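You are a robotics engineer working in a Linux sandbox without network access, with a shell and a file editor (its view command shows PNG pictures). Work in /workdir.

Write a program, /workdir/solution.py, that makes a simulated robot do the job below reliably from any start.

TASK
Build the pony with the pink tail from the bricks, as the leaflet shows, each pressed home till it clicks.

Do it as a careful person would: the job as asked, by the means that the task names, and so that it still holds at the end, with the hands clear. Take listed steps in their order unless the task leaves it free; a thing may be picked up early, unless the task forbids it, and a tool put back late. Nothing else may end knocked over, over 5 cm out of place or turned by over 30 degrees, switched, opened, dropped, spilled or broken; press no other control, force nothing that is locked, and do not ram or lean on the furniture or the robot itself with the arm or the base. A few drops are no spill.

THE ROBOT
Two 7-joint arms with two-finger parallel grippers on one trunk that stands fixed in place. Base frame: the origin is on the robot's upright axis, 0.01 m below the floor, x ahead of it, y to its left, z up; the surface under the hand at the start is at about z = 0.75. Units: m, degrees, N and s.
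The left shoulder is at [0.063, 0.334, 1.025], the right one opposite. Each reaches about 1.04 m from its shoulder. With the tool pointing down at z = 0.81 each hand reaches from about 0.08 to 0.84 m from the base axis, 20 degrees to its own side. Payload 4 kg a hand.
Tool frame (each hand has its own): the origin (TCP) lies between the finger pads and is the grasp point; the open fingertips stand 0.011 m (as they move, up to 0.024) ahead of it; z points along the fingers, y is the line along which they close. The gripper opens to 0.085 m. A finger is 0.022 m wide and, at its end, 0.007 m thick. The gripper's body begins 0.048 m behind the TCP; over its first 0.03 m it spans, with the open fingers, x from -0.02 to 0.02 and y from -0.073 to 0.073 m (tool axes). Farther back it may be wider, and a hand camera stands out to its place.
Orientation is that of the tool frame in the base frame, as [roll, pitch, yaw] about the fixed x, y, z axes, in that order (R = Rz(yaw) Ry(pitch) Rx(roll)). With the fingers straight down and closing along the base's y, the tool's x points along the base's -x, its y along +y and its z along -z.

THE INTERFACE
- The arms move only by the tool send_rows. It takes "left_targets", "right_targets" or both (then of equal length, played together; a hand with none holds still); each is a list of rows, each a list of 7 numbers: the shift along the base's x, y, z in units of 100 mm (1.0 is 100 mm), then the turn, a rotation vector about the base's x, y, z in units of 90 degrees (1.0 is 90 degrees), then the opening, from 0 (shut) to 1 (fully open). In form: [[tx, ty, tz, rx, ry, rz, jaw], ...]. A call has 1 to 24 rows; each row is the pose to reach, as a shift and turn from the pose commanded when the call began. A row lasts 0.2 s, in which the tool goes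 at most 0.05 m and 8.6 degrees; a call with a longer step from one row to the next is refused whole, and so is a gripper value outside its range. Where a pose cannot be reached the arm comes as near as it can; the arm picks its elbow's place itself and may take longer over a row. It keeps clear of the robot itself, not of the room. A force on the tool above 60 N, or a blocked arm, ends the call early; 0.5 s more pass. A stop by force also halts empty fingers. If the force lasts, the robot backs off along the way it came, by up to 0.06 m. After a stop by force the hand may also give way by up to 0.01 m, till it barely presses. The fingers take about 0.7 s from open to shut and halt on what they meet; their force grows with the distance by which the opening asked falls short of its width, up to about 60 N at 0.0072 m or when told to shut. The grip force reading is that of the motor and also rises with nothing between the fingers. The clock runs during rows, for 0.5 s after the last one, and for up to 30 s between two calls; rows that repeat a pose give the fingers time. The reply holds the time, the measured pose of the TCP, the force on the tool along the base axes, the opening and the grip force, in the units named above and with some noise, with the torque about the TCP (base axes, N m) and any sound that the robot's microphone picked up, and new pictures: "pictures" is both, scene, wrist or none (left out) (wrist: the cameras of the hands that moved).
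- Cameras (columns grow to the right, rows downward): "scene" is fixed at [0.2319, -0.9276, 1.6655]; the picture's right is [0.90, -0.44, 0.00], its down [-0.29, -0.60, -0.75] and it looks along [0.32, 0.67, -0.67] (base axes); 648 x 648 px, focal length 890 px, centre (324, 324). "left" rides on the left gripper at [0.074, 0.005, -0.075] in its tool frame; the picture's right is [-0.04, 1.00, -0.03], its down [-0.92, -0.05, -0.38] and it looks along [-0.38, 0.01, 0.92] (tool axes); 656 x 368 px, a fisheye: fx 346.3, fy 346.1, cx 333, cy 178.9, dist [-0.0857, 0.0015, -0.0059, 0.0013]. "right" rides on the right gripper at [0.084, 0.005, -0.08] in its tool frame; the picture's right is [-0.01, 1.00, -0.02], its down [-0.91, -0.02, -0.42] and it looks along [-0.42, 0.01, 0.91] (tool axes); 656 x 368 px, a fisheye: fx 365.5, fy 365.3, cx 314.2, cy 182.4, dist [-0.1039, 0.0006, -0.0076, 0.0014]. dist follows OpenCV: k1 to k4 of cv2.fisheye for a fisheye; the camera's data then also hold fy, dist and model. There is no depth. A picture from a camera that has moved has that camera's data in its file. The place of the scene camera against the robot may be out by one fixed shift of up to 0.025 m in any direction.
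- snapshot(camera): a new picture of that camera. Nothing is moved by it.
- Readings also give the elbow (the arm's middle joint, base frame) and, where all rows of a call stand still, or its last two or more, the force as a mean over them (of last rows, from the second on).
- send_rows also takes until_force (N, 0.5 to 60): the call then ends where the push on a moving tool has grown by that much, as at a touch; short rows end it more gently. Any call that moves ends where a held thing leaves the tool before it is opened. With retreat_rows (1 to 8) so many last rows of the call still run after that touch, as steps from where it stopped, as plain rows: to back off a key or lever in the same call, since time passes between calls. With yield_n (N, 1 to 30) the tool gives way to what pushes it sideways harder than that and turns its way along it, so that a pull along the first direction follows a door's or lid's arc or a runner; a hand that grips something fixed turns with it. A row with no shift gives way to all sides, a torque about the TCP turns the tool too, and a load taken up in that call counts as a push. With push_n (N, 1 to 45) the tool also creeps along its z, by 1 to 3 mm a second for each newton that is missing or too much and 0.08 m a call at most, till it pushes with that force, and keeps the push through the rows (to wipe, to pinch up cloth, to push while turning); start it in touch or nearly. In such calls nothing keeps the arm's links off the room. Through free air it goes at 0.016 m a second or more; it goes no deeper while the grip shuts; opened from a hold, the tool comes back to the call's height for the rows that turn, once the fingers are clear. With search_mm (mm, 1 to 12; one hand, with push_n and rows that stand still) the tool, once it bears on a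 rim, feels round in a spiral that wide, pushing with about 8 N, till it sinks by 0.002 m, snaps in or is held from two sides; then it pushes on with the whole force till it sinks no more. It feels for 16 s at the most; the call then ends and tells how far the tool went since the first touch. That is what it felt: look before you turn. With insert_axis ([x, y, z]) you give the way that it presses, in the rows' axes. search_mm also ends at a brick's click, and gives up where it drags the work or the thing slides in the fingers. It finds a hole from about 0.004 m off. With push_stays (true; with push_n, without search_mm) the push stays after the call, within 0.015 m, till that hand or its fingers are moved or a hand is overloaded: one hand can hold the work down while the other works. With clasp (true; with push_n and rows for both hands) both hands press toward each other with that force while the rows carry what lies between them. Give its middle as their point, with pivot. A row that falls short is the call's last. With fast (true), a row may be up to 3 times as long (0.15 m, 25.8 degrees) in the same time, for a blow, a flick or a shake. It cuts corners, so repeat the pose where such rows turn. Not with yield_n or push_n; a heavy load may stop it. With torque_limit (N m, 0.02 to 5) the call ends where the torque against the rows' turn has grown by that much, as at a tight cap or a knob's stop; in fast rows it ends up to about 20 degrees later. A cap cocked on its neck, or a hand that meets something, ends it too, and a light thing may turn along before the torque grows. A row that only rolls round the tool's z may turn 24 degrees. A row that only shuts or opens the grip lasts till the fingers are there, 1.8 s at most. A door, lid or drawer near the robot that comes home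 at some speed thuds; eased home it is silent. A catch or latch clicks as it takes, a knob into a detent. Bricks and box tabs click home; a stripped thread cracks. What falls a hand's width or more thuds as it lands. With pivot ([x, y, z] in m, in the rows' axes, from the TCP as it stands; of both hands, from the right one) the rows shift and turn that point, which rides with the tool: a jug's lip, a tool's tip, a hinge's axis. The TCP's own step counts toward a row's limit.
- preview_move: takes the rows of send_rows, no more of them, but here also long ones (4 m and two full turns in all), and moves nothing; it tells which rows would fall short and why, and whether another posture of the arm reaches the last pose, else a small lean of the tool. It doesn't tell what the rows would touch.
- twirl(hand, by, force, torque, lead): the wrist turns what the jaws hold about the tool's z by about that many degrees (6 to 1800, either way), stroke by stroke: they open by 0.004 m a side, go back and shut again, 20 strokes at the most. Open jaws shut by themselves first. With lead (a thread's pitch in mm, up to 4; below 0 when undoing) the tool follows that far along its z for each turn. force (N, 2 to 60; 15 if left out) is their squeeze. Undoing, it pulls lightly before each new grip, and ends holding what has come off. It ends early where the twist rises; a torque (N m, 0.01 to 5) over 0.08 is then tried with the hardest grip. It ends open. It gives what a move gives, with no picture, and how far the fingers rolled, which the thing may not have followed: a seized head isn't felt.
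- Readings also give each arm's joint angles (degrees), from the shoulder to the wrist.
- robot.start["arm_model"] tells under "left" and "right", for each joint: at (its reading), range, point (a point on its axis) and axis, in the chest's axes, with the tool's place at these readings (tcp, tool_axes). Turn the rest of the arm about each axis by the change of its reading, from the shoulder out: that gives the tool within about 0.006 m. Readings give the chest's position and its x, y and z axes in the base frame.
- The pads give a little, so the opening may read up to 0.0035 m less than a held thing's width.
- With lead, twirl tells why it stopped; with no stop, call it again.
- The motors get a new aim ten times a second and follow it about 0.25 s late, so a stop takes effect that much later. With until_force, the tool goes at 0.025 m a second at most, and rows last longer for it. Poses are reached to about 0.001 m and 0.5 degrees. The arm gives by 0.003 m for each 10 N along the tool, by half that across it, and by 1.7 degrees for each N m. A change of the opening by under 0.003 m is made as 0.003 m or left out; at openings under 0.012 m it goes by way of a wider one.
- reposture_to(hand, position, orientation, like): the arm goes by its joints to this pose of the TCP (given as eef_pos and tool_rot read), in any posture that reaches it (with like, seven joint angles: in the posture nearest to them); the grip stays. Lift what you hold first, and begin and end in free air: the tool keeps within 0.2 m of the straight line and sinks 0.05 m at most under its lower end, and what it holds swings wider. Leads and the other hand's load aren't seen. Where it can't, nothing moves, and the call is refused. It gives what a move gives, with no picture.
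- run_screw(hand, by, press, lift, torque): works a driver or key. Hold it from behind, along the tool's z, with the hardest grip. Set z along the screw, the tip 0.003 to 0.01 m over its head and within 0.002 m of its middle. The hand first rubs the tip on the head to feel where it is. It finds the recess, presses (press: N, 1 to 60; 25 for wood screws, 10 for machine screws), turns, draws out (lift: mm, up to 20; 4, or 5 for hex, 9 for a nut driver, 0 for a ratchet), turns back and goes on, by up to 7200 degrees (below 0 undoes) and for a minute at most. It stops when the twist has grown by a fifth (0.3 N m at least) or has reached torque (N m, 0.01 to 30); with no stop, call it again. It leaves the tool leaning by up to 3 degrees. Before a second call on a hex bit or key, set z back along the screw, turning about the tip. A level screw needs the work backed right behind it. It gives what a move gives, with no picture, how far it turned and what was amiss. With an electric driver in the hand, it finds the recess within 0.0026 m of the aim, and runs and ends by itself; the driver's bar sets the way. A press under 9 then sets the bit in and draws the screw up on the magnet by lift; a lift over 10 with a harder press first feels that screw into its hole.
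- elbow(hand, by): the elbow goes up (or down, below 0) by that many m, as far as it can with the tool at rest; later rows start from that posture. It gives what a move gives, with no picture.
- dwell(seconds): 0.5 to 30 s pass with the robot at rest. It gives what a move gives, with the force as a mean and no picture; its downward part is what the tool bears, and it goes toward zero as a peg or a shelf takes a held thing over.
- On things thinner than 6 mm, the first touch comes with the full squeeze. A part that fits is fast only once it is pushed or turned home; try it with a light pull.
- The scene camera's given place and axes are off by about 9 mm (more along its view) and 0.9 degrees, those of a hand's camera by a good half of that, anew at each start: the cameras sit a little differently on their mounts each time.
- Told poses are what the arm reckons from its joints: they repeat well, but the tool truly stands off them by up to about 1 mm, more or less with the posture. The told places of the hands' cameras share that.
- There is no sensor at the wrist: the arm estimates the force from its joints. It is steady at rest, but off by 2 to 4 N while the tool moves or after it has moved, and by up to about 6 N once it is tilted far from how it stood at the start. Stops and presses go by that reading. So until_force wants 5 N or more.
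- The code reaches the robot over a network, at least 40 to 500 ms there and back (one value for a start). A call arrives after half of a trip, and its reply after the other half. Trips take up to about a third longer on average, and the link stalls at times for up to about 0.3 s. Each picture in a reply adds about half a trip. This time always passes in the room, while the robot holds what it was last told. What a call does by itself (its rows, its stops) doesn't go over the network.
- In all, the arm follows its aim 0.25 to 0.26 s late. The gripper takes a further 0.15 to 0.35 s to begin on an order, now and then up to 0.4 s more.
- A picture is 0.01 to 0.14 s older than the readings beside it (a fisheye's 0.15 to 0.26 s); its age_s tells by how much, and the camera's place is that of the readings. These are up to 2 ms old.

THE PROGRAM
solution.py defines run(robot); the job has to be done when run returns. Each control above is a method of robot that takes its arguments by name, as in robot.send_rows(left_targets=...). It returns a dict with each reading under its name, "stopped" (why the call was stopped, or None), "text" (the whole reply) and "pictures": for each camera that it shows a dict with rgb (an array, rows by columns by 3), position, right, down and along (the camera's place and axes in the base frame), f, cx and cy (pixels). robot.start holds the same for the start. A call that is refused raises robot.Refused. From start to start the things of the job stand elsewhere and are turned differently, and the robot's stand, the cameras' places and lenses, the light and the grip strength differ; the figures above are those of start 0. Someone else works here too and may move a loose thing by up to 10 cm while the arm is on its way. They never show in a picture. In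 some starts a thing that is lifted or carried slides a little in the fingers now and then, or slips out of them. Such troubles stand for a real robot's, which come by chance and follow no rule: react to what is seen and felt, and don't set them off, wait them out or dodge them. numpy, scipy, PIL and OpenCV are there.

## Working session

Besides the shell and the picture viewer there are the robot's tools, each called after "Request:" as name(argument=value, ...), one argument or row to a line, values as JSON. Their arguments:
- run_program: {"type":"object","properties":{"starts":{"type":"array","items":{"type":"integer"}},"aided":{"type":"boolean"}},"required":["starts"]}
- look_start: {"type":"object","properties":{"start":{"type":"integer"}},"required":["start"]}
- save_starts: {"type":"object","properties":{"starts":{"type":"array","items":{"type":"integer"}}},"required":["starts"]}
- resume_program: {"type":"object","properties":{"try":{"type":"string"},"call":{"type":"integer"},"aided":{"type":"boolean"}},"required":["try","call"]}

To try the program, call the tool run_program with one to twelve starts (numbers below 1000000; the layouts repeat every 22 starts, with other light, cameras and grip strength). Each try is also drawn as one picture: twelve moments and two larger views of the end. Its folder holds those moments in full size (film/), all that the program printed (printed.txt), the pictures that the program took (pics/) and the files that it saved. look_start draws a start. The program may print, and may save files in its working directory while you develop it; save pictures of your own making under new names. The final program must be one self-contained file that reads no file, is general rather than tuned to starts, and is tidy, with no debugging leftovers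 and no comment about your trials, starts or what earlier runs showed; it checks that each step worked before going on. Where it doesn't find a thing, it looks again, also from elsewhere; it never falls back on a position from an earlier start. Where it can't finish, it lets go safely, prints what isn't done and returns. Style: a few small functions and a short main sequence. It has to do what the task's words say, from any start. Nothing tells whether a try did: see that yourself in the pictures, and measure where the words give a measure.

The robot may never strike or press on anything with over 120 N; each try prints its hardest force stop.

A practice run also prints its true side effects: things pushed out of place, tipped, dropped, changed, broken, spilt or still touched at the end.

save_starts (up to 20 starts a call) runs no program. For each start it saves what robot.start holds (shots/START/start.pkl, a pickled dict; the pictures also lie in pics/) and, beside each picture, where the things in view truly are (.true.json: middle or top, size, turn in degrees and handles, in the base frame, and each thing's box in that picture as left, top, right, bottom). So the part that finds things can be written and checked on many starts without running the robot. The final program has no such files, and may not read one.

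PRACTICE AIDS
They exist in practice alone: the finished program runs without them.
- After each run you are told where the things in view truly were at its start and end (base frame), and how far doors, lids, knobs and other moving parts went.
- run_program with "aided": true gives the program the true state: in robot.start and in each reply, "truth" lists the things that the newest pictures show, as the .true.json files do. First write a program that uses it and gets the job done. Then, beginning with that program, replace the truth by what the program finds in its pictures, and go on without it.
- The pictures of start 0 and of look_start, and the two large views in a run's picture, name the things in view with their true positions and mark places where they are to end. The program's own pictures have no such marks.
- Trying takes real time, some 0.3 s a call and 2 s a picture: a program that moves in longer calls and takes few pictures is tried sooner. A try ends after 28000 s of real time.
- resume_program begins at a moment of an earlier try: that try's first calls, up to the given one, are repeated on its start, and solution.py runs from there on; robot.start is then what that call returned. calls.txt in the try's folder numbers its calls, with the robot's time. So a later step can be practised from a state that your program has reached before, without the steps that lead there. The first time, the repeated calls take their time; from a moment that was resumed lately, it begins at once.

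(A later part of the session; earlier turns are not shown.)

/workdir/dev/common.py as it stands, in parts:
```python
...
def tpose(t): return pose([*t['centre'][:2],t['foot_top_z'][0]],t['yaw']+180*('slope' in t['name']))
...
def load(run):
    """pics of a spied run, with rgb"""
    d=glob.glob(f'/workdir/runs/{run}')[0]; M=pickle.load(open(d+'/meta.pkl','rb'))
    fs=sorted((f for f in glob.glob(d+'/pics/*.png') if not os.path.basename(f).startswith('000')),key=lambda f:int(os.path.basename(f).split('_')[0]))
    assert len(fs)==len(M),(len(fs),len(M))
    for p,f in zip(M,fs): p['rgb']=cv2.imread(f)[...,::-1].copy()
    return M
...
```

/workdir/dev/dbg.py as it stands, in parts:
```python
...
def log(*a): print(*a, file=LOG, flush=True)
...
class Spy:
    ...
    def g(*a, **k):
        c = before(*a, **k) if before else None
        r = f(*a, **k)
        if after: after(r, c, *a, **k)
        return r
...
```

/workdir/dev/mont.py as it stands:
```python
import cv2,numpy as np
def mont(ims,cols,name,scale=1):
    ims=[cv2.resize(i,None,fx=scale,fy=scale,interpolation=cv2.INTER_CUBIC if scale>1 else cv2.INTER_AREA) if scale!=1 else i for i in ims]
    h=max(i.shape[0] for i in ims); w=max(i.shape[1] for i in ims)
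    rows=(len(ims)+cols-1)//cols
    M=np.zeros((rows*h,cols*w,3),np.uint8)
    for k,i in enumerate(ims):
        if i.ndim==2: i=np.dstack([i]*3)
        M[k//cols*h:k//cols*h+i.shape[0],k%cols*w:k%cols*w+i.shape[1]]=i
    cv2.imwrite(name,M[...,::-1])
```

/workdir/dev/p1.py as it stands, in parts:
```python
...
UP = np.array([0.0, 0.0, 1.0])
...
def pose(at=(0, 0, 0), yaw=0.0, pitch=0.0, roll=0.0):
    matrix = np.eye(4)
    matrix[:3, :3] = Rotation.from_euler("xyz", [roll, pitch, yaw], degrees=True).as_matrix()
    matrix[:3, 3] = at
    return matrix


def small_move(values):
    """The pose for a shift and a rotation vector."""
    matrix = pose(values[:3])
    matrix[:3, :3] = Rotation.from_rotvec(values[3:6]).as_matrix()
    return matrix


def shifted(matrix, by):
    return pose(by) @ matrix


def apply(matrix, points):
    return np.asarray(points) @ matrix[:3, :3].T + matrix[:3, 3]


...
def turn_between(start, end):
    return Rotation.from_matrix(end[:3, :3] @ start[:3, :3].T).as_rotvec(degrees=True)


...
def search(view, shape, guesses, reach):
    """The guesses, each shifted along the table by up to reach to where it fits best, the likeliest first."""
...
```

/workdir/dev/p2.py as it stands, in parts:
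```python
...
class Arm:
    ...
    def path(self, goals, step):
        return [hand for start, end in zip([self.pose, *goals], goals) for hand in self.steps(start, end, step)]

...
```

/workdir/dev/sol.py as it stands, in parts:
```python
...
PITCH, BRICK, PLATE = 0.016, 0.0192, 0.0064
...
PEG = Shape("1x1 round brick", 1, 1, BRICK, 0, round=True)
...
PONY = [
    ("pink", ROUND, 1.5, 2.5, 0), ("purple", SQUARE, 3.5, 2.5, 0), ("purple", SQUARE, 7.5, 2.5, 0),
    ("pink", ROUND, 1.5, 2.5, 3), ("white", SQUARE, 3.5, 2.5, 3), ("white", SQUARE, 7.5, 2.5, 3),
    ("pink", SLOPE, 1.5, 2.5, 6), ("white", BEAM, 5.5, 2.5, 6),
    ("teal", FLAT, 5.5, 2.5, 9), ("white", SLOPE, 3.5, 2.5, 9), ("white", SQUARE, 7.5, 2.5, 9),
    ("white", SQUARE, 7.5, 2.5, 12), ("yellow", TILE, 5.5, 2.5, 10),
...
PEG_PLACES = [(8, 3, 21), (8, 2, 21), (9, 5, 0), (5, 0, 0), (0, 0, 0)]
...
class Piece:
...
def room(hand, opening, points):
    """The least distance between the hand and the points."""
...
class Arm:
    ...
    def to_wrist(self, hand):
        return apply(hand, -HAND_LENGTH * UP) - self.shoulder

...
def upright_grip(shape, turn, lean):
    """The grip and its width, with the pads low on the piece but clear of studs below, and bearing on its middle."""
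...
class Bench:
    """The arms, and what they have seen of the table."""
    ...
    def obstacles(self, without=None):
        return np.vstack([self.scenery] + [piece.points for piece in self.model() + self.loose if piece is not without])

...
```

```bash
cd /workdir && sed -n '/^PLAN 1/,$p' runs/010_start0/log.txt | sed 's/ j\[.*ez[0-9.]*//; s/send //' | cut -c1-200 | tail -62;  sed -n '/^PLAN 4/,/^PLAN 5/p' runs/010_start2/log.txt | sed 's/ j\[.*ez[0-9.]*//; s/send //' | cut -c1-250 | tail -20; tail -8 runs/010_start2/log.txt | cut -c1-150
```

```text
PLAN 1 purple 2x2 brick | right az33 tilt26 reach0.612 cost0.6 at[602.0, 186.0, 750.0] -> right az72 tilt26 reach0.579 cost2.9 at[678.0, -115.0, 756.0] final
   #87 t194.8 l {} p[500.1, 450.0, 999.8] F[0.9, -1.9, 0.2] w0.0408  
   #88 t197.0 repo l {} p[500.0, 450.4, 1000.8] F[-1.2, -1.2, -1.5] w0.0408  
   #89 t202.5 r {} p[573.8, 168.1, 850.8] F[-0.6, 1.1, 1.5] w0.0452  
   #90 t203.4 r {'pictures': 'wrist'} p[574.0, 167.9, 851.3] F[-0.6, 1.1, 1.5] w0.0452  
   #91 t204.3 r {} p[584.0, 173.4, 825.0] F[-0.7, 1.2, 0.2] w0.0452  
   #92 t206.8 r {'until_force': 12} p[596.9, 181.3, 779.7] F[-0.7, 1.2, 1.1] w0.0452  
   #93 t208.6 r {} p[597.0, 181.5, 780.7] F[-0.6, 2.2, -0.1] w0.0316  
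   #94 t210.9 r {} p[572.5, 166.4, 848.8] F[1.3, 1.4, -2.8] w0.0316  
   #95 t213.9 r {} p[676.2, -122.6, 833.6] F[0.3, 0.6, 0.2] w0.0316  
   #96 t214.8 r {'pictures': 'wrist'} p[676.0, -122.2, 833.8] F[0.4, 0.6, 0.2] w0.0316  
  held [-7.9, 0.5, 31.3] change [0.8, 0.5, -0.2] [-0.  0.  0.] like 0.82
  base [672.1, -130.4, 750.2] -107.50 change [-0.9, -0.1, 0.1] sup 0.74 seen 0.37
   #97 t215.8 r {} p[674.4, -123.8, 833.9] F[0.8, 0.7, -1.3] w0.0316  
   #98 t218.0 r {'until_force': 10} p[673.5, -122.8, 797.4] F[0.5, 1.3, -1.1] w0.0316  
   #99 t218.9 r {'pictures': 'wrist'} p[673.3, -122.7, 796.9] F[0.0, 0.4, -1.5] w0.0316  
  held [-8.2, 0.4, 31.3] change [-0.3, -0.1, -0.1] [-0.  0.  0.] like 0.82
  base [672.2, -130.6, 750.0] -107.56 change [0.1, -0.2, -0.1] sup 0.76 seen 0.33
   #100 t220.0 r {'until_force': 10} p[674.4, -123.3, 795.6] F[-0.6, 1.7, -0.4] w0.0316  
   #101 t221.9 r {'until_force': 7} p[675.4, -120.7, 790.4] F[-0.9, 0.4, 3.2] w0.0316  
   #102 t222.9 r {} p[675.1, -120.7, 790.0] F[0.7, 1.3, 8.9] w0.0316  
   #103 t223.8 r {} p[675.0, -120.6, 789.7] F[0.0, 0.3, 15.7] w0.0316  
   #104 t224.8 r {} p[674.1, -121.4, 787.2] F[0.0, 0.8, 17.1] w0.0316 HEARD click 
   #105 t226.1 r {} p[674.5, -120.4, 787.7] F[0.4, 0.8, -0.6] w0.0316  
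   #106 t227.7 r {} p[675.3, -120.9, 787.9] F[0.5, 0.6, -1.5] w0.0413  
   #107 t229.4 r {} p[675.0, -120.7, 833.4] F[0.3, 1.8, -1.9] w0.0413  
PLAN 2 purple 2x2 brick | left az-19 tilt34 reach0.497 cost1.1 at[729.0, 243.0, 750.0] -> left az-18 tilt34 reach0.622 cost2.4 at[658.0, -176.0, 756.0] final
   #108 t233.0 r {} p[499.9, -450.5, 1000.0] F[0.1, 2.2, 0.6] w0.0413  
   #109 t234.9 repo r {} p[499.9, -450.0, 999.9] F[-0.4, 1.5, -0.1] w0.0413  
   #110 t237.8 l {} p[688.4, 256.6, 845.3] F[2.3, -0.4, 0.6] w0.046  
   #111 t238.8 l {'pictures': 'wrist'} p[687.5, 257.0, 845.0] F[0.8, 1.5, 1.2] w0.046  
   #112 t239.6 l {} p[701.8, 251.1, 820.2] F[1.0, -0.1, -2.1] w0.046  
   #113 t242.0 l {'until_force': 12} p[721.4, 246.1, 782.1] F[1.4, -0.5, -2.0] w0.046  
   #114 t243.7 l {} p[721.1, 246.1, 782.0] F[1.3, -0.4, -1.9] w0.0316  
   #115 t246.1 l {} p[686.5, 257.6, 846.2] F[0.9, 0.0, -0.6] w0.0316  
   #116 t249.7 l {} p[616.5, -163.5, 852.7] F[0.5, -0.5, -1.2] w0.0316  
   #117 t250.6 l {'pictures': 'wrist'} p[616.7, -163.3, 852.5] F[0.4, -0.1, -1.2] w0.0316  
  held [-10.6, 0.8, 31.1] change [1.1, 0.8, 0.5] [ 0. -0. -0.] like 0.63
  base [672.4, -130.1, 750.1] -107.64 change [0.2, 0.5, 0.1] sup 0.75 seen 0.54
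   #118 t251.7 l {} p[615.4, -161.5, 851.6] F[0.7, 0.3, -2.6] w0.0316  
   #119 t254.8 l {'until_force': 10} p[650.2, -172.2, 797.8] F[1.3, -0.1, -1.5] w0.0316  
   #120 t255.8 l {'pictures': 'wrist'} p[649.9, -172.3, 798.5] F[1.3, -0.2, -1.3] w0.0316  
  held [-10.7, 0.7, 31.1] change [-0.1, -0.1, -0.0] [-0.  -0.1  0. ] like 0.61
  base [672.5, -130.3, 750.3] -107.61 change [0.0, -0.2, 0.2] sup 0.71 seen 0.42
   #121 t256.8 l {'until_force': 10} p[649.8, -173.1, 795.1] F[1.0, -0.1, -0.3] w0.0316  
   #122 t258.5 l {'until_force': 7} p[650.7, -173.5, 791.7] F[-0.1, 0.3, 4.5] w0.0316  
   #123 t259.5 l {} p[650.5, -173.3, 791.5] F[1.2, 1.2, 8.5] w0.0316  
   #124 t260.4 l {} p[650.6, -173.3, 791.0] F[1.8, 0.8, 12.7] w0.0316  
   #125 t261.4 l {} p[650.0, -173.0, 788.3] F[2.0, 0.1, 15.4] w0.0316  
   #126 t262.3 l {} p[649.8, -173.0, 788.3] F[1.7, 0.6, 20.2] w0.0316  
   #127 t263.3 l {} p[649.6, -172.9, 788.3] F[3.4, -1.1, 25.1] w0.0316  
   #128 t264.2 l {} p[649.5, -172.8, 788.2] F[3.4, -0.4, 29.4] w0.0316  
   #129 t265.7 l {} p[649.2, -171.9, 788.3] F[0.2, 2.3, 0.6] w0.0316  STOP stopped in row 2 (left hand): the arm was blocked; the commanded pose is now the measured one
   #130 t268.0 l {} p[614.6, -162.1, 851.6] F[-1.4, -0.5, -1.1] w0.0316  
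   #131 t269.0 l {'pictures': 'wrist'} p[615.0, -162.0, 851.5] F[-1.5, -0.6, -0.2] w0.0316  
  held [-10.9, 0.7, 30.8] change [-0.1, 0.0, -0.3] [ 0.  -0.1 -0.1] like 0.62
  base NONE sup 0.01 seen 0.50
TROUBLE the base plate is no longer where it was
   #132 t274.1 l {} p[499.3, 450.6, 1000.4] F[0.9, -1.7, -0.3] w0.0316  
   #133 t275.2 r {} p[499.8, -450.1, 999.9] F[-0.3, 0.0, -0.6] w0.0413  
END 193 s 37 pics
   #164 t372.5 r {} p[512.1, 119.5, 821.0] F[-1.3, 0.9, 0.5] w0.046  
   #165 t375.2 r {'until_force': 12} p[524.4, 121.6, 777.6] F[-0.2, 0.2, 0.1] w0.046  
   #166 t377.4 r {} p[524.2, 121.8, 777.1] F[-0.2, 0.5, 0.1] w0.0316  
   #167 t380.2 r {} p[504.3, 118.1, 849.5] F[-1.6, 0.9, -0.3] w0.0316  
   #168 t383.7 r {} p[663.3, -73.2, 848.1] F[-1.5, 1.5, 1.6] w0.0316  
   #169 t384.9 r {'pictures': 'wrist'} p[663.2, -72.9, 848.4] F[-1.6, 1.5, 1.6] w0.0316  
  held [-5.9, 0.2, 31.6] change [-0.2, 0.2, -0.2] [-0.  -0.   0.1] like 0.67
  base [662.3, -81.8, 746.0] -89.22 change [-0.7, 0.2, 0.3] sup 0.64 seen 0.39
   #170 t386.3 r {} p[661.3, -71.1, 847.6] F[-1.5, 0.3, 1.0] w0.0316  
   #171 t388.6 r {'until_force': 10} p[661.9, -71.7, 813.4] F[0.2, 1.6, 0.6] w0.0316  
   #172 t390.0 r {'pictures': 'wrist'} p[662.0, -71.7, 813.7] F[0.1, 1.6, 0.7] w0.0316  
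  held [-6.2, 0.4, 31.7] change [-0.3, 0.1, 0.1] [-0.1  0.1  0.1] like 0.68
  base [662.3, -82.0, 745.8] -89.21 change [0.0, -0.2, 0.1] sup 0.69 seen 0.37
   #173 t391.4 r {'until_force': 10} p[662.2, -71.2, 810.3] F[0.0, 1.3, 0.4] w0.0316  
   #174 t393.5 r {'until_force': 7} p[661.7, -70.6, 806.4] F[-2.4, 0.1, 5.1] w0.0316  
   #175 t394.8 r {} p[661.7, -70.1, 804.4] F[-1.6, 2.2, 8.9] w0.0316 HEARD click 
   #176 t396.1 r {} p[661.9, -69.9, 804.4] F[-1.7, 1.1, 3.1] w0.0316  
   #177 t397.9 r {} p[661.6, -70.7, 803.3] F[-0.9, 1.4, 0.3] w0.0412  
   #178 t400.8 r {} p[661.5, -71.3, 848.0] F[-0.5, 1.5, 0.2] w0.0412  
PLAN 5 white 2x2 brick | right az-12 tilt18 reach0.444 cost0.3 at[541.0, -129.0, 746.0] -> right az1 tilt18 reach0.544 cost1.2 at[663.0, -130.0, 771.0] final
   #208 t469.5 send l {'until_force': 10} p[661.6, -30.3, 831.3] F[-0.2, 1.5, 0.0] w0.0316 j[20, 64, -22, 43, 12, 70, 56] ez1.21  
   #209 t470.7 send l {'pictures': 'wrist'} p[661.6, -30.2, 831.8] F[-0.2, 1.4, -0.1] w0.0316 j[20, 64, -22, 43, 12, 70, 56] ez1.21  
  held [-2.8, -0.2, 31.3] change [0.3, -0.1, 0.0] [-0.  -0.   0.1] like 0.63
  base NONE sup 0.71 seen 0.55
TROUBLE the base plate is no longer where it was
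   #210 t475.9 send l {} p[499.6, 450.2, 1000.2] F[0.1, -1.2, -1.3] w0.0316 j[-25, 10, -5, 109, -10, 40, 26] ez1.44  
   #211 t477.3 send r {} p[500.3, -449.9, 1001.0] F[-1.9, 0.2, 0.1] w0.0408 j[-37, 11, -19, 109, -5, 40, 22] ez1.44  
END 326 s 52 pics
```

```bash
cd /workdir && cat > dev/presses.py <<'E'
import sys,re,glob
for f in sorted(glob.glob(f'/workdir/runs/{sys.argv[1]}/log.txt')):
    print(f); on=False; o=''
    for l in open(f):
        if l.startswith('PLAN'):
            if o: print(o)
            m=re.search(r'PLAN (.*?) \|.*-> (\w)\w+ (az\S+ tilt\S+ reach\S+)',l); o=' '.join(m.groups())+' :'; on=False
        elif "'until_force': 7" in l: on=True
        elif l.startswith('TROUBLE'): o+=' '+l.strip()
        elif l.startswith('  seat'): z0=float(l.split()[-1]); 
        if on and l.startswith('   #'):
            p=eval(re.search(r' p(\[.*?\])',l)[1]); F=eval(re.search(r' F(\[.*?\])',l)[1])
            if "'until_force': 7" in l: p0=p; o+=' '+l.split()[0]
            if p[2]>p0[2]+8: on=False; continue
            o+=f" {p[2]-globals().get('z0',0):.1f}/{F[2]:.0f}"+('*' if 'HEARD' in l else '')+('!' if 'STOP' in l else '')
    print(o)
E
python dev/presses.py '010*'; grep -c . runs/010_start2/calls.txt; python - <<'E'
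import pickle
M=pickle.load(open('/workdir/runs/010_start2/meta.pkl','rb'))
for p in M[30:]:
    print(p['n'],[(t['name'][:6],t['centre'][2],t['tilt']) for t in p['truth'] if abs(t['centre'][0]-.662)<.01 and abs(t['centre'][1]+.08)<.07 and t['centre'][2]<0.80][1:])
E
```

```text
/workdir/runs/010_start0/log.txt
0 pink round brick l az-18 tilt34 reach0.581 : #77 791.6/3 791.3/8 791.0/10 788.4/13 788.4/18 788.3/23 787.9/26* 788.5/-1 788.8/-0
1 purple 2x2 brick r az72 tilt26 reach0.579 : #101 790.4/3 790.0/9 789.7/16 787.2/17* 787.7/-1 787.9/-2
2 purple 2x2 brick l az-18 tilt34 reach0.622 : #122 791.7/4 791.5/8 791.0/13 788.3/15 788.3/20 788.3/25 788.2/29 788.3/1! TROUBLE the base plate is no longer where it was
/workdir/runs/010_start2/log.txt
0 pink round brick r az1 tilt34 reach0.515 : #79 787.6/5 784.9/8 784.5/12* 784.8/2 784.4/1
1 purple 2x2 brick l az-89 tilt34 reach0.638 : #99 787.5/5 786.9/10 784.8/12 784.8/18 784.8/24 784.7/29 784.6/35 784.0/39 784.6/1* 784.3/1
2 purple 2x2 brick r az1 tilt10 reach0.585 : #124 787.7/6 787.7/12 787.8/18 787.8/25 788.1/31 787.3/36 787.1/42 787.5/5 #138 786.2/6 784.5/8 783.4/14 783.2/19* 783.9/3* 783.3/2
3 pink round brick r az90 tilt18 reach0.637 : #157 806.5/6 803.5/7* 803.5/2 804.5/1
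4 white 2x2 brick r az91 tilt18 reach0.628 : #174 806.4/5 804.4/9* 804.4/3 803.3/0
5 white 2x2 brick r az1 tilt18 reach0.544 : #191 807.5/6 807.5/10* 807.5/7 807.5/0
6 pink slope l az-89 tilt10 reach0.682 : TROUBLE the base plate is no longer where it was
211
74 []
77 [('pink r', 0.774, 0)]
88 [('pink r', 0.764, 0)]
94 [('pink r', 0.764, 0)]
97 [('purple', 0.774, 0), ('pink r', 0.764, 0)]
113 [('purple', 0.764, 2), ('pink r', 0.764, 0)]
119 [('purple', 0.764, 2), ('pink r', 0.764, 0)]
122 [('purple', 0.773, 0), ('purple', 0.764, 2), ('pink r', 0.764, 0)]
133 [('purple', 0.764, 2), ('pink r', 0.764, 0)]
136 [('purple', 0.774, 2), ('purple', 0.764, 2), ('pink r', 0.764, 0)]
146 [('purple', 0.764, 1), ('purple', 0.764, 2), ('pink r', 0.764, 0)]
152 [('purple', 0.764, 1), ('purple', 0.764, 2), ('pink r', 0.764, 0)]
155 [('purple', 0.764, 1), ('purple', 0.764, 2), ('pink r', 0.764, 0), ('pink r', 0.793, 0)]
163 [('purple', 0.764, 1), ('purple', 0.764, 2), ('pink r', 0.764, 0), ('pink r', 0.783, 0)]
169 [('purple', 0.764, 1), ('purple', 0.764, 2), ('pink r', 0.764, 0), ('pink r', 0.783, 0)]
172 [('purple', 0.764, 1), ('purple', 0.764, 2), ('pink r', 0.764, 0), ('white ', 0.794, 1), ('pink r', 0.783, 0)]
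180 [('purple', 0.764, 1), ('purple', 0.764, 1), ('pink r', 0.764, 0), ('white ', 0.785, 0), ('pink r', 0.783, 0)]
186 [('purple', 0.764, 1), ('purple', 0.764, 1), ('pink r', 0.764, 0), ('white ', 0.785, 0), ('pink r', 0.783, 0)]
189 [('purple', 0.764, 1), ('purple', 0.764, 1), ('pink r', 0.764, 0), ('white ', 0.785, 0), ('white ', 0.793, 0), ('pink r', 0.783, 0)]
199 [('purple', 0.764, 0), ('purple', 0.764, 1), ('pink r', 0.764, 0), ('white ', 0.785, 0), ('white ', 0.787, 0), ('pink r', 0.783, 0)]
206 [('purple', 0.764, 0), ('purple', 0.764, 1), ('pink r', 0.764, 0), ('white ', 0.785, 0), ('white ', 0.787, 0), ('pink r', 0.783, 0)]
209 [('purple', 0.764, 0), ('purple', 0.764, 1), ('pink r', 0.764, 0), ('white ', 0.785, 0), ('white ', 0.787, 0), ('pink r', 0.783, 0)]
```

```bash
cd /workdir && cat > dev/calls.py <<'E'
from common import *
d=glob.glob(f'runs/{sys.argv[1]}')[0]; _,C=pickle.load(open(d+'/calls.pkl','rb'))
for a,b in zip(sys.argv[2::2],sys.argv[3::2]):
    H0=None
    for n,name,kw,r in C:
        if int(a)<=n<=int(b):
            h='left' if 'left_targets' in kw else 'right'; H=pose(r[h+'_eef_pos'],*r[h+'_tool_rot'][::-1])
            if H0 is None: H0=H; A=pose(yaw=r[h+'_tool_rot'][2])[:3,:3]; print(h,r[h+'_tool_rot'])
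            print(n,np.round((apply(H,0.025*UP)-apply(H0,0.025*UP))@A*1000,1),'rot',np.round(turn_between(H0,H)@A,1),'F',np.round(r[h+'_contact_force']@A,0),'M',np.round(r[h+'_moment']@A,2),r.get('heard',''))
E
python dev/calls.py 010_start2 98 108 123 131 137 143; python dev/calls.py 010_start0 76 83 121 129; python - <<'E'
import sys; sys.path.insert(0,'dev')
from common import *
M=load('010_start2'); mont([p['rgb'] for p in M if p['n'] in (97,122,136,189,206,209)],2,'v/a.png',1.4)
E
```

```text
left [179.8, -33.6, -89.3]
98 [0. 0. 0.] rot [0. 0. 0.] F [-2.  2. -0.] M [-0.33 -0.09 -0.26] 
99 [-2.6 -0.2 -3. ] rot [ 0.4 -0.7 -0. ] F [-3.  0.  5.] M [-0.45  0.05 -0.29] 
100 [-2.4 -0.3 -3.6] rot [ 0.7 -1.   0. ] F [-2.  1. 10.] M [-0.25 -0.04 -0.22] 
101 [-2.4 -0.3 -5.7] rot [ 0.8 -1.   0.2] F [ 0.  5. 12.] M [-0.29 -0.11 -0.31] 
102 [-2.6 -0.5 -5.6] rot [ 0.8 -1.1  0.2] F [-0.  4. 18.] M [-0.61  0.17 -0.38] 
103 [-2.6 -0.4 -5.6] rot [ 1.  -1.3  0.3] F [ 1.  6. 24.] M [-0.59  0.11 -0.38] 
104 [-2.6 -0.5 -5.6] rot [ 1.2 -1.6  0.3] F [ 2.  6. 29.] M [-0.54  0.05 -0.35] 
105 [-2.6 -0.6 -5.6] rot [ 1.5 -2.   0.3] F [ 2.  7. 35.] M [-0.54 -0.05 -0.38] 
106 [-2.7 -0.5 -6.1] rot [ 1.8 -2.4  0.5] F [ 4.  7. 39.] M [-0.42 -0.09 -0.35] 
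107 [-2.6 -0.3 -5.9] rot [ 0.6 -0.8  0.1] F [-0.  1.  1.] M [-0.17  0.   -0.13] click, pop
108 [-2.6 -0.7 -6.2] rot [ 0.1 -0.7  0.1] F [-2.  0.  1.] M [-0.17 -0.04 -0.22] 
right [-179.7, -9.9, 0.6]
123 [0. 0. 0.] rot [0. 0. 0.] F [-1.  1.  1.] M [-0.26 -0.06 -0.08] 
124 [ 2.3  0.3 -2.9] rot [-0.4  0.1  0. ] F [-2. -0.  6.] M [-0.11  0.01 -0.04] 
125 [ 2.2  0.4 -2.9] rot [-0.3 -0.2  0. ] F [-1. -0. 12.] M [-0.05  0.02  0.01] 
126 [ 2.2  0.4 -2.8] rot [-0.3 -0.6  0. ] F [ 1.  1. 18.] M [-0.27 -0.03 -0.04] 
127 [ 2.2  0.3 -2.7] rot [-0.3 -0.7  0. ] F [-0.  1. 25.] M [-0.3   0.06 -0.01] 
128 [ 2.1  0.2 -2.4] rot [-0.3 -1.1  0. ] F [-0.  1. 31.] M [-0.32  0.05 -0.01] 
129 [ 2.4  0.2 -3.2] rot [-0.2 -1.5  0.1] F [ 1.  1. 36.] M [-0.28  0.05 -0.07] 
130 [ 2.6  0.2 -3.3] rot [-0.1 -2.1  0.1] F [ 0. -0. 42.] M [-0.2   0.02 -0.14] 
131 [ 2.7  0.2 -3.1] rot [-0.4 -0.2  0. ] F [-1.  2.  5.] M [-0.26 -0.34 -0.03] 
right [-179.8, -10.9, 0.5]
137 [0. 0. 0.] rot [0. 0. 0.] F [-1.  1.  1.] M [-0.09 -0.13 -0.05] 
138 [ 0.2 -0.7 -5.2] rot [-0.5 -0.   0. ] F [-2.  1.  6.] M [-0.19 -0.18  0.07] 
139 [ 0.1 -0.8 -6.9] rot [-0.1 -0.2  0.1] F [0. 1. 8.] M [-0.09 -0.13  0.05] 
140 [ 0.  -0.9 -7.9] rot [-0.1 -0.6  0.1] F [-1. -0. 14.] M [-0.03 -0.17  0.06] 
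141 [ 0.  -0.9 -8.1] rot [-0.  -1.3 -0. ] F [-1.  0. 19.] M [-0.18 -0.27  0.15] click
142 [ 0.  -0.9 -7.5] rot [-0.1  0.2 -0. ] F [-1.  0.  3.] M [ 0.16 -0.21  0.01] pop
143 [-0.3 -1.4 -8.1] rot [-0.6  0.3 -0. ] F [-1.  0.  2.] M [-0.06 -0.13  0.09] 
left [179.6, -33.9, -18.4]
76 [0. 0. 0.] rot [0. 0. 0.] F [-0. -0. -1.] M [ 0.17 -0.08  0.17] 
77 [-0.5 -1.6 -3.3] rot [ 0.4 -0.3  0.5] F [-0. -1.  3.] M [ 0.22 -0.19  0.19] 
78 [-0.3 -1.8 -3.5] rot [ 0.2 -0.8  0.4] F [-0.  0.  8.] M [ 0.22 -0.21  0.13] 
79 [-0.6 -1.8 -3.7] rot [ 0.2 -1.2  0.4] F [ 2.  0. 10.] M [ 0.22 -0.13  0.21] 
80 [-1.  -1.7 -6.3] rot [ 0.2 -1.4  0.4] F [ 1.  1. 13.] M [ 0.16 -0.16  0.1 ] 
81 [-1.  -1.7 -6.2] rot [ 0.1 -1.7  0.4] F [ 2.  1. 18.] M [ 0.21 -0.06  0.21] 
82 [-1.  -1.7 -6.2] rot [ 0.  -2.1  0.3] F [ 2.  1. 23.] M [0.16 0.03 0.11] 
83 [-0.9 -1.7 -6.4] rot [-0.2 -2.6  0.3] F [ 3.  1. 26.] M [ 0.22 -0.14 -0.16] click
left [-179.7, -33.9, -17.5]
121 [0. 0. 0.] rot [0. 0. 0.] F [ 1.  0. -0.] M [0.05 0.13 0.22] 
122 [ 1.3 -0.3 -3.2] rot [-0.3 -0.8 -0.6] F [-0.  0.  4.] M [-0.04 -0.02  0.31] 
123 [ 1.2 -0.3 -3.3] rot [-0.4 -1.2 -0.6] F [1. 2. 8.] M [-0.17 -0.14  0.16] 
124 [ 1.4 -0.3 -3.7] rot [-0.6 -1.7 -0.6] F [ 1.  1. 13.] M [-0.14 -0.18  0.19] 
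125 [ 0.8 -0.2 -6.4] rot [-0.6 -1.8 -0.6] F [ 2.  1. 15.] M [-0.01  0.07  0.18] 
126 [ 0.6 -0.2 -6.4] rot [-0.4 -1.8 -0.6] F [ 1.  1. 20.] M [0.05 0.12 0.15] 
127 [ 0.5 -0.2 -6.3] rot [-0.4 -2.  -0.7] F [ 4. -0. 25.] M [0.25 0.43 0.28] 
128 [ 0.4 -0.1 -6.3] rot [-0.5 -2.3 -0.6] F [ 3.  1. 29.] M [0.18 0.26 0.25] 
129 [ 0.1  0.6 -6.1] rot [-0.7 -2.8 -0.7] F [-1.  2.  1.] M [-0.13 -0.11 -0.05] 
```

View /workdir/v/a.png

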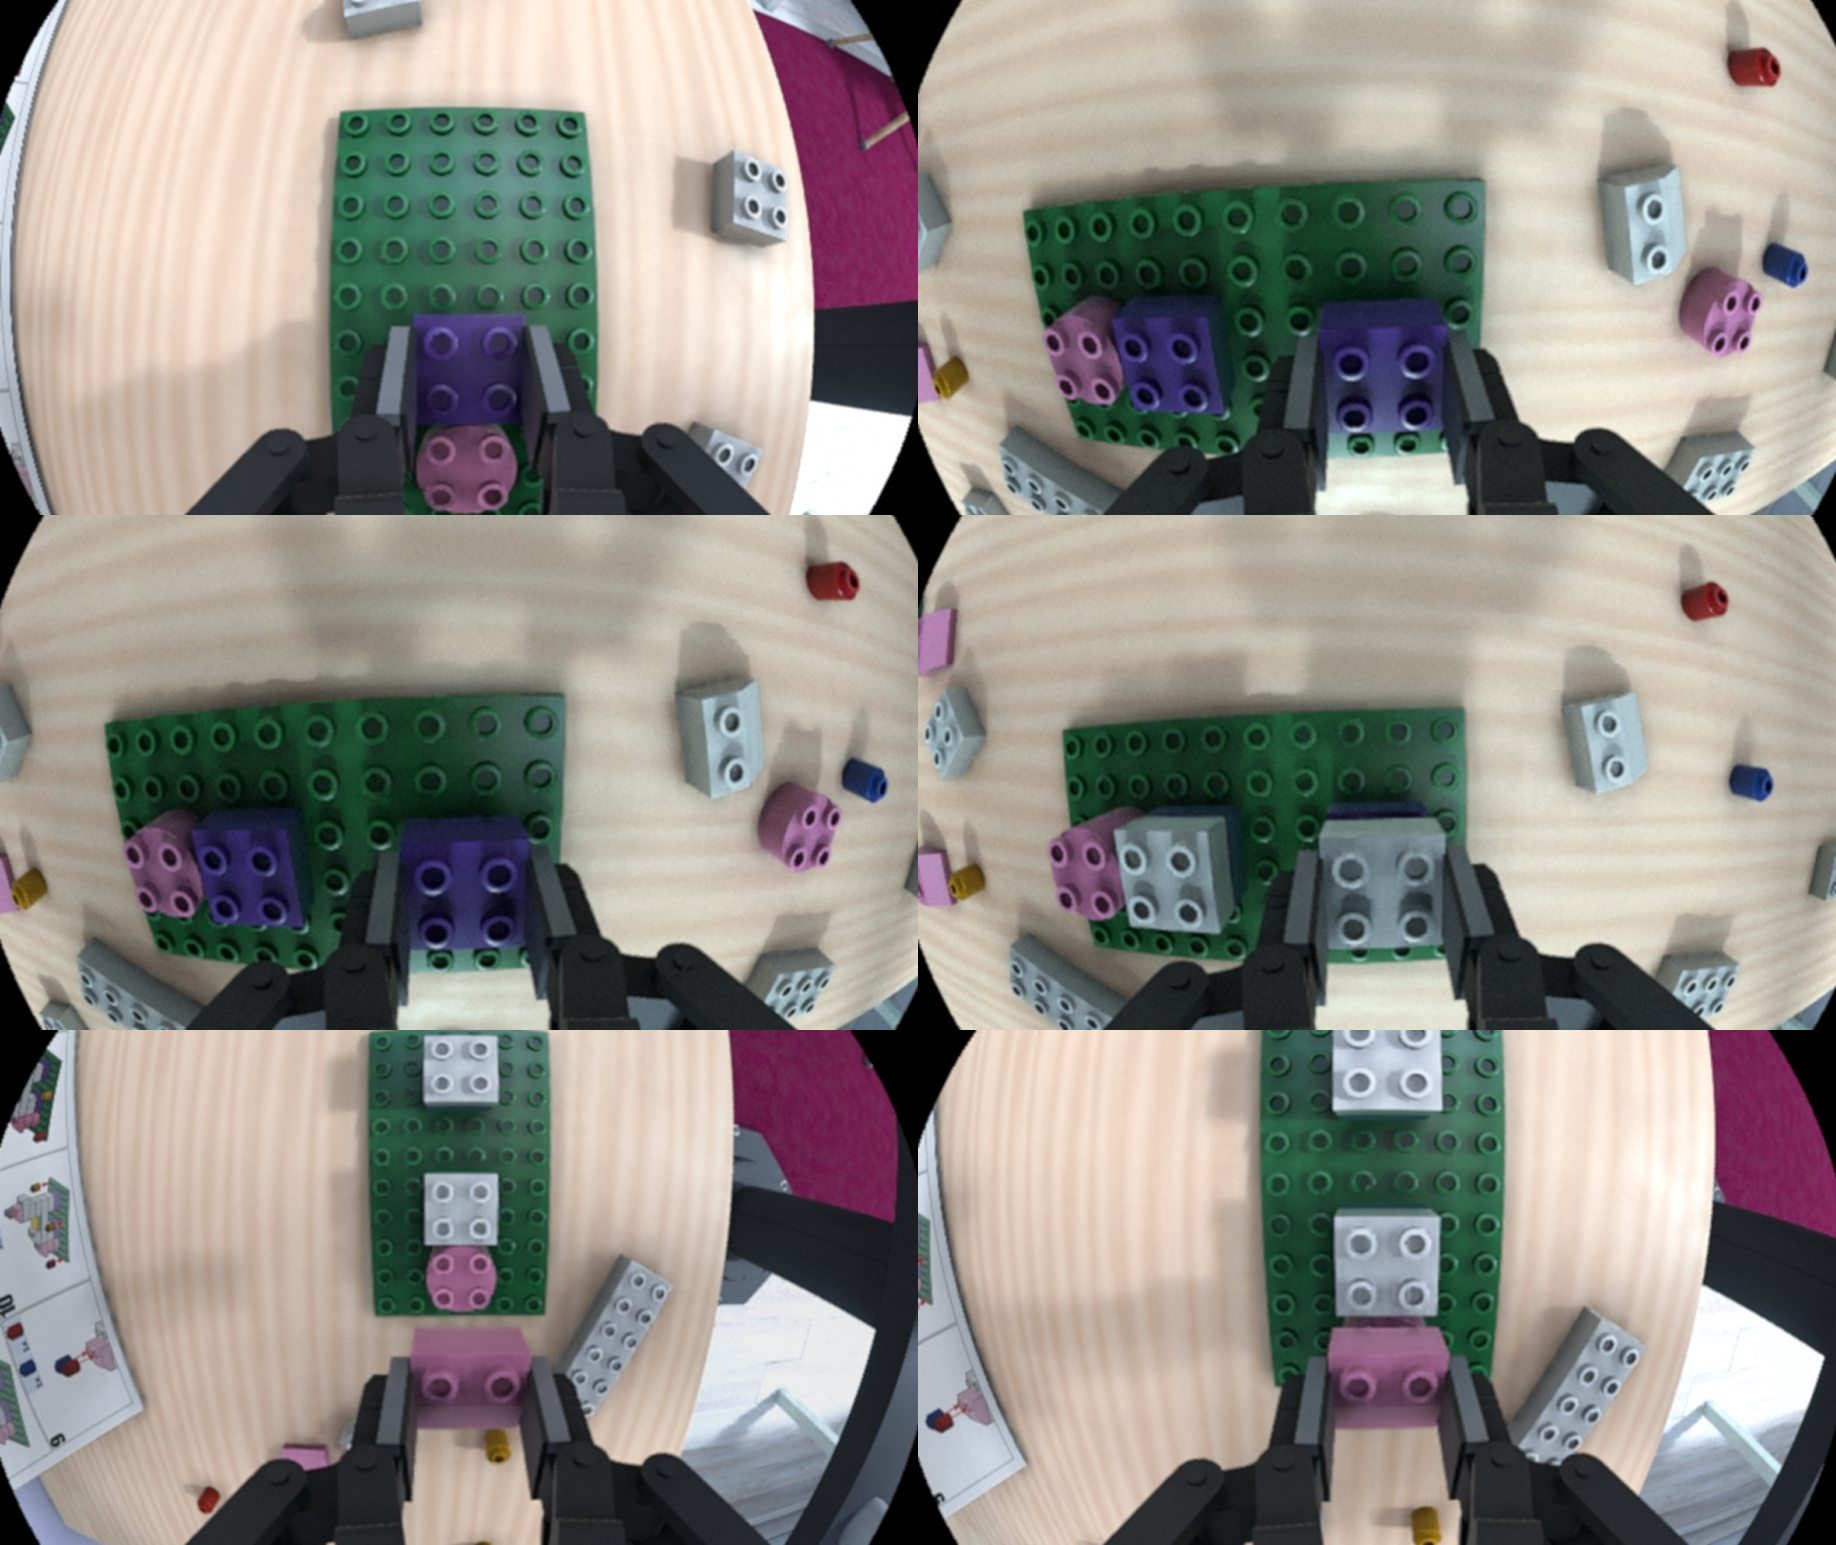

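```bash
cd /workdir
cat > dev/cmd.py <<'E'
from common import *
def series(run):
    d=glob.glob(f'runs/{run}')[0]; _,C=pickle.load(open(d+'/calls.pkl','rb')); cmd={}
    for n,name,kw,r in C:
        h=kw.get('hand') or ('left' if 'left_targets' in kw else 'right'); H=pose(r[h+'_eef_pos'],*r[h+'_tool_rot'][::-1])
        if name=='reposture_to': cmd[h]=pose(kw['position'],*kw['orientation'][::-1]); row=np.zeros(7)
        else:
            row=np.array(kw[h+'_targets'][-1]); c=cmd[h]
            cmd[h]=pose(c[:3,3]+row[:3]/10)@small_move([0,0,0,*row[3:6]*np.pi/2])@shifted(c,-c[:3,3])
        if r['stopped']: cmd[h]=H
        yield n,h,kw,r,row,cmd[h],H
if __name__=='__main__':
  for n,h,kw,r,row,c,H in series(sys.argv[1]):
    if any(int(a)<=n<=int(b) for a,b in zip(sys.argv[2::2],sys.argv[3::2])):
        print(n,h[0],'row',np.round(row[:3]*100,1),'err',np.round((H-c)[:3,3]*1000,1),np.round(turn_between(c,H),1),r[h+'_contact_force'][2],'pic' if 'pictures' in kw else '')
E
python dev/cmd.py 010_start2 73 79 93 99 118 124 132 138 151 157 168 174 185 191 | sed 's/  */ /g'
```

```text
73 r row [-86.9 303.1 6.3] err [0. 0.7 0.4] [-0.1 0.2 -0. ] 1.7 
74 r row [0. 0. 0.] err [0.1 0.3 0.6] [-0.1 0.2 -0. ] 1.7 pic
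75 r row [0.4 0. 0.1] err [-0.5 0.2 0.2] [-0.3 0.1 -0.2] 1.3 
76 r row [ 37. 0.4 -53.6] err [ 0.3 -0.5 0.4] [-0. -0.1 -0.2] 2.0 
77 r row [0. 0. 0.] err [ 0.1 -0.3 0.5] [-0. -0.1 -0.2] 2.0 pic
78 r row [-0.3 0.4 -3.3] err [0.6 0.4 0.5] [ 0.2 -0.3 0. ] 2.0 
79 r row [-0.5 -0.7 -7. ] err [ 0.6 -0.1 3.6] [ 0.1 0. -0.3] 5.4 
93 l row [ 23.6 -251.9 -12.7] err [ 0.1 -0.3 0.3] [ 0.2 -0.1 -0.1] -0.8 
94 l row [0. 0. 0.] err [-0. -0.2 0.2] [ 0.2 -0.1 0. ] -0.8 pic
95 l row [-0.2 1.3 -0.1] err [ 0. -0.5 0.2] [0.1 0.1 0. ] -0.5 
96 l row [ -0.1 0.3 -35.1] err [-0.9 -0.1 -0.6] [-0.2 -0.1 0.1] 1.6 
97 l row [0. 0. 0.] err [-0.8 -0.3 0.1] [-0.2 -0.1 0.1] 1.5 pic
98 l row [ 0.5 -0.2 -2.8] err [-0.2 -0.6 -0.4] [ 0.2 0.1 -0.1] -0.2 
99 l row [-0.6 2. -6.5] err [-0.1 0.2 3. ] [-0.2 -0.1 -0.2] 5.3 
118 r row [ 54.5 224. 6.3] err [0.5 0.2 0.1] [ 0.3 0.1 -0. ] -0.4 
119 r row [0. 0. 0.] err [0.4 0.1 0.3] [ 0.2 0.1 -0. ] -0.3 pic
120 r row [-0.9 1.1 0.5] err [ 0.5 -0.3 0.8] [0.1 0.1 0.2] 0.4 
121 r row [ 11.2 0.5 -64.5] err [ 0.4 0.2 -0.5] [-0.1 0.2 -0.1] 0.6 
122 r row [0. 0. 0.] err [ 0.4 0.3 -0. ] [-0.1 0.2 -0.1] 0.6 pic
123 r row [ 0.1 -0.5 -2.1] err [-0.4 0. -0.4] [0.2 0.1 0. ] 0.7 
124 r row [ 0.7 0.2 -6.6] err [1.2 0.3 3.3] [0.1 0.2 0.2] 6.5 
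132 r row [-11.3 -0.1 74. ] err [ 0.2 -0.4 0.5] [-0. 0.2 0.2] -0.3 
133 r row [0. 0. 0.] err [ 0.3 -0.6 -0. ] [-0. 0.2 0.2] -0.2 pic
134 r row [-1.4 -0.8 -0.8] err [ 0.1 -0.4 0.5] [ 0.2 0. -0.1] 0.2 
135 r row [ 11.5 -0.1 -64.6] err [-0.5 -0.8 -0.6] [-0. 0. -0.1] 0.1 
136 r row [0. 0. 0.] err [-0.3 -0.7 0. ] [-0. -0.1 -0.1] 0.4 pic
137 r row [ 0.5 0.2 -2.3] err [ 0.4 -0. 0.6] [ 0.2 -0.2 -0.1] 0.9 
138 r row [ 0.3 -0.7 -7.6] err [0.3 0.1 3.1] [-0.1 -0.3 -0.1] 5.5 
151 r row [ 0.7 226.8 25.5] err [-0.2 -0.2 0.1] [-0.1 -0.3 0.1] 0.9 
152 r row [0. 0. 0.] err [ 0. -0.3 0.2] [0. 0.2 0.1] 0.9 pic
153 r row [ 0.1 -1.1 0.6] err [ 0.6 -0.7 0.8] [ 0.1 -0.3 -0.2] 0.7 
154 r row [ -0.7 20.5 -62.4] err [ 0.3 -0.5 -0. ] [ 0. -0.1 0. ] 1.9 
155 r row [0. 0. 0.] err [ 0.4 -0.5 0.5] [ 0. -0.1 0. ] 2.0 pic
156 r row [ 0.3 0.2 -2.5] err [ 0.2 -0.8 0.3] [-0. 0.1 0.3] 1.2 
157 r row [ 0.2 0.2 -6.9] err [ 0.3 -0.7 2.6] [0. 0.1 0.2] 5.5 
168 r row [ 158.6 -190.2 -1.2] err [ 0.9 -1.1 0.1] [-0.1 0.2 0.1] 1.6 
169 r row [0. 0. 0.] err [ 0.8 -0.8 0.4] [-0.1 0.1 0. ] 1.6 pic
170 r row [-1.3 1.2 -0.2] err [ 0.1 -0.2 -0.2] [-0.3 -0.1 0.1] 1.0 
171 r row [ 0.6 -0.6 -34.4] err [ 0.1 -0.1 0.1] [ 0. -0.3 0.1] 0.6 
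172 r row [0. 0. 0.] err [ 0.2 -0.1 0.4] [ 0. -0.3 0.1] 0.7 pic
173 r row [-0.1 0.1 -3.4] err [0.5 0.3 0.3] [0.1 0.2 0. ] 0.4 
174 r row [-0.4 1.4 -7. ] err [ 0.4 -0.5 3.4] [ 0. 0.1 -0.1] 5.1 
185 r row [122.5 -6.4 26.1] err [ 0.3 -0.1 -0.1] [-0. 0.2 0. ] 0.0 
186 r row [0. 0. 0.] err [0.1 0.1 0.1] [-0. 0.2 -0.1] -0.2 pic
187 r row [-1.4 0.1 0.4] err [0.5 0.3 0.1] [ 0. 0. -0.2] 0.5 
188 r row [ 19.7 0.1 -61.8] err [ 0.8 -0. -0.4] [ 0.1 -0.2 -0.3] 0.9 
189 r row [0. 0. 0.] err [ 0.7 0.1 -0.4] [ 0.1 -0.2 -0.3] 0.8 pic
190 r row [ 0.1 0.3 -2.7] err [ 0.4 -0.7 0. ] [ 0.2 -0.3 -0. ] 0.9 
191 r row [ 0.3 0.8 -7.4] err [1. 0.4 3.9] [-0.1 0. 0.2] 5.9 
```

```bash
cd /workdir && cat > dev/t_corner.py <<'E'
from common import *
import sol
class R: start=pickle.load(open('shots/0/start.pkl','rb'))
b=Bench(R); b.base=pose([0,0,0])
mk=lambda c,sh,col,row,lev:Piece(c,sh,pose([(col - 4.5) * PITCH, (row - 2.5) * PITCH, (lev + 1) * PLATE]))
b.built=[mk(*p) for p in PONY]+[mk('red',PEG,*p) for p in PEG_PLACES[:2]]
st=mk('red',PEG,9,5,0); O=b.obstacles(); leans=(-30,-20,-10,0,10,18,26,34,42,50,58); ok=[]
print('    ',*['%4d'%l for l in leans])
for turn in range(-180,180,10):
    row=[]
    for lean in leans:
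        g,w=upright_grip(PEG,turn,lean); h=st.place@g
        way=[h]+[shifted(h,0.008*UP-p*0.065*h[:3,2]) for p in (0,.5,1)]
        r=min(room(x,w+0.008,O[O[:,2]>0.015]) for x in way); row.append(r)
        if r>0.001: ok.append((turn,lean,r,h))
    if max(row)>0: print('%4d'%turn,*['%4.0f'%(r*1000) for r in row])
for s in range(22):
    t=[t for f in glob.glob(f'shots/{s}/pics/*.true.json') for t in (lambda J:J if isinstance(J,list) else J['things'])(json.load(open(f))) if 'base' in t['name']][0]
    B=tpose(t); best=min((norm(a.to_wrist(B@h)),a.name,tu,le,round(r*1000)) for a in b.arms for tu,le,r,h in ok)
    print(s,t['centre'][:2],t['yaw'],'%.3f'%best[0],*best[1:],end=' | ')
E
python dev/t_corner.py
```

```text
      -30  -20  -10    0   10   18   26   34   42   50   58
-180    0    0    0    0    0    0    1    2    2    2    2
-160    0    0    0    0    0    0    0    0    1    2    3
-150    0    0    0    0    0    0    0    0    4    5    5
-140    0    0    0    0    0    0    0    0    7    7    7
-130    0    0    0    0    0    0    0    0    9   10   10
-120    0    0    0    0    0    0    0    0   10   13   13
-110    0    0    0    0    0    0    0    0   10   15   15
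-100    0    0    0    0    0    0    0    0    9   12   12
 -90    0    0    0    0    0    0    0    0    7    9    9
 -80    0    0    0    0    0    0    0    0    5    6    6
 -70    0    0    0    0    0    0    0    0    3    4    4
 -60    0    0    0    0    0    0    0    0    2    3    4
 -50    0    0    0    0    0    0    0    0    0    0    0
   0    2    0    0    0    0    0    0    0    0    0    0
  20    2    0    0    0    0    0    0    0    0    0    0
  30    5    0    0    0    0    0    0    0    0    0    0
  40    8    0    0    0    0    0    0    0    0    0    0
  50   11    0    0    0    0    0    0    0    0    0    0
  60   14    0    0    0    0    0    0    0    0    0    0
  70   16    0    0    0    0    0    0    0    0    0    0
  80   13    0    0    0    0    0    0    0    0    0    0
  90   10    0    0    0    0    0    0    0    0    0    0
 100    7    0    0    0    0    0    0    0    0    0    0
 110    4    0    0    0    0    0    0    0    0    0    0
 160    0    0    0    0    0    0    0    0    0    0    1
 170    0    0    0    0    0    0    0    0    1    2    3
0 [0.673, -0.129] -108.0 0.517 right 170 58 3 | 1 [0.684, 0.017] -95.0 0.592 right 170 58 3 | 2 [0.663, -0.081] -89.0 0.607 right 170 50 2 | 3 [0.686, -0.086] -86.0 0.648 right 170 50 2 | 4 [0.719, 0.037] -85.0 0.685 right 170 58 3 | 5 [0.682, -0.032] -97.0 0.578 right 170 58 3 | 6 [0.708, -0.112] -62.0 0.791 right 0 -30 2 | 7 [0.674, -0.045] -98.0 0.565 right 170 58 3 | 8 [0.639, -0.031] -88.0 0.586 right 170 50 2 | 9 [0.667, -0.073] -95.0 0.578 right 170 50 2 | 10 [0.687, 0.034] -55.0 0.802 left -60 42 2 | 11 [0.689, 0.039] -55.0 0.803 left -60 42 2 | 12 [0.683, 0.028] -64.0 0.761 right 170 50 2 | 13 [0.718, 0.051] -107.0 0.559 right 170 58 3 | 14 [0.708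, -0.04] -84.0 0.677 right 170 50 2 | 15 [0.687, -0.152] -134.0 0.396 right 170 58 3 | 16 [0.738, -0.086] -99.0 0.628 right 170 58 3 | 17 [0.726, -0.054] -102.0 0.594 right 170 58 3 | 18 [0.689, -0.115] -77.0 0.702 right 170 50 2 | 19 [0.755, -0.011] -81.0 0.740 right 170 50 2 | 20 [0.724, 0.022] -69.0 0.775 right 170 50 2 | 21 [0.681, -0.048] -77.0 0.688 right 170 50 2 | 
```

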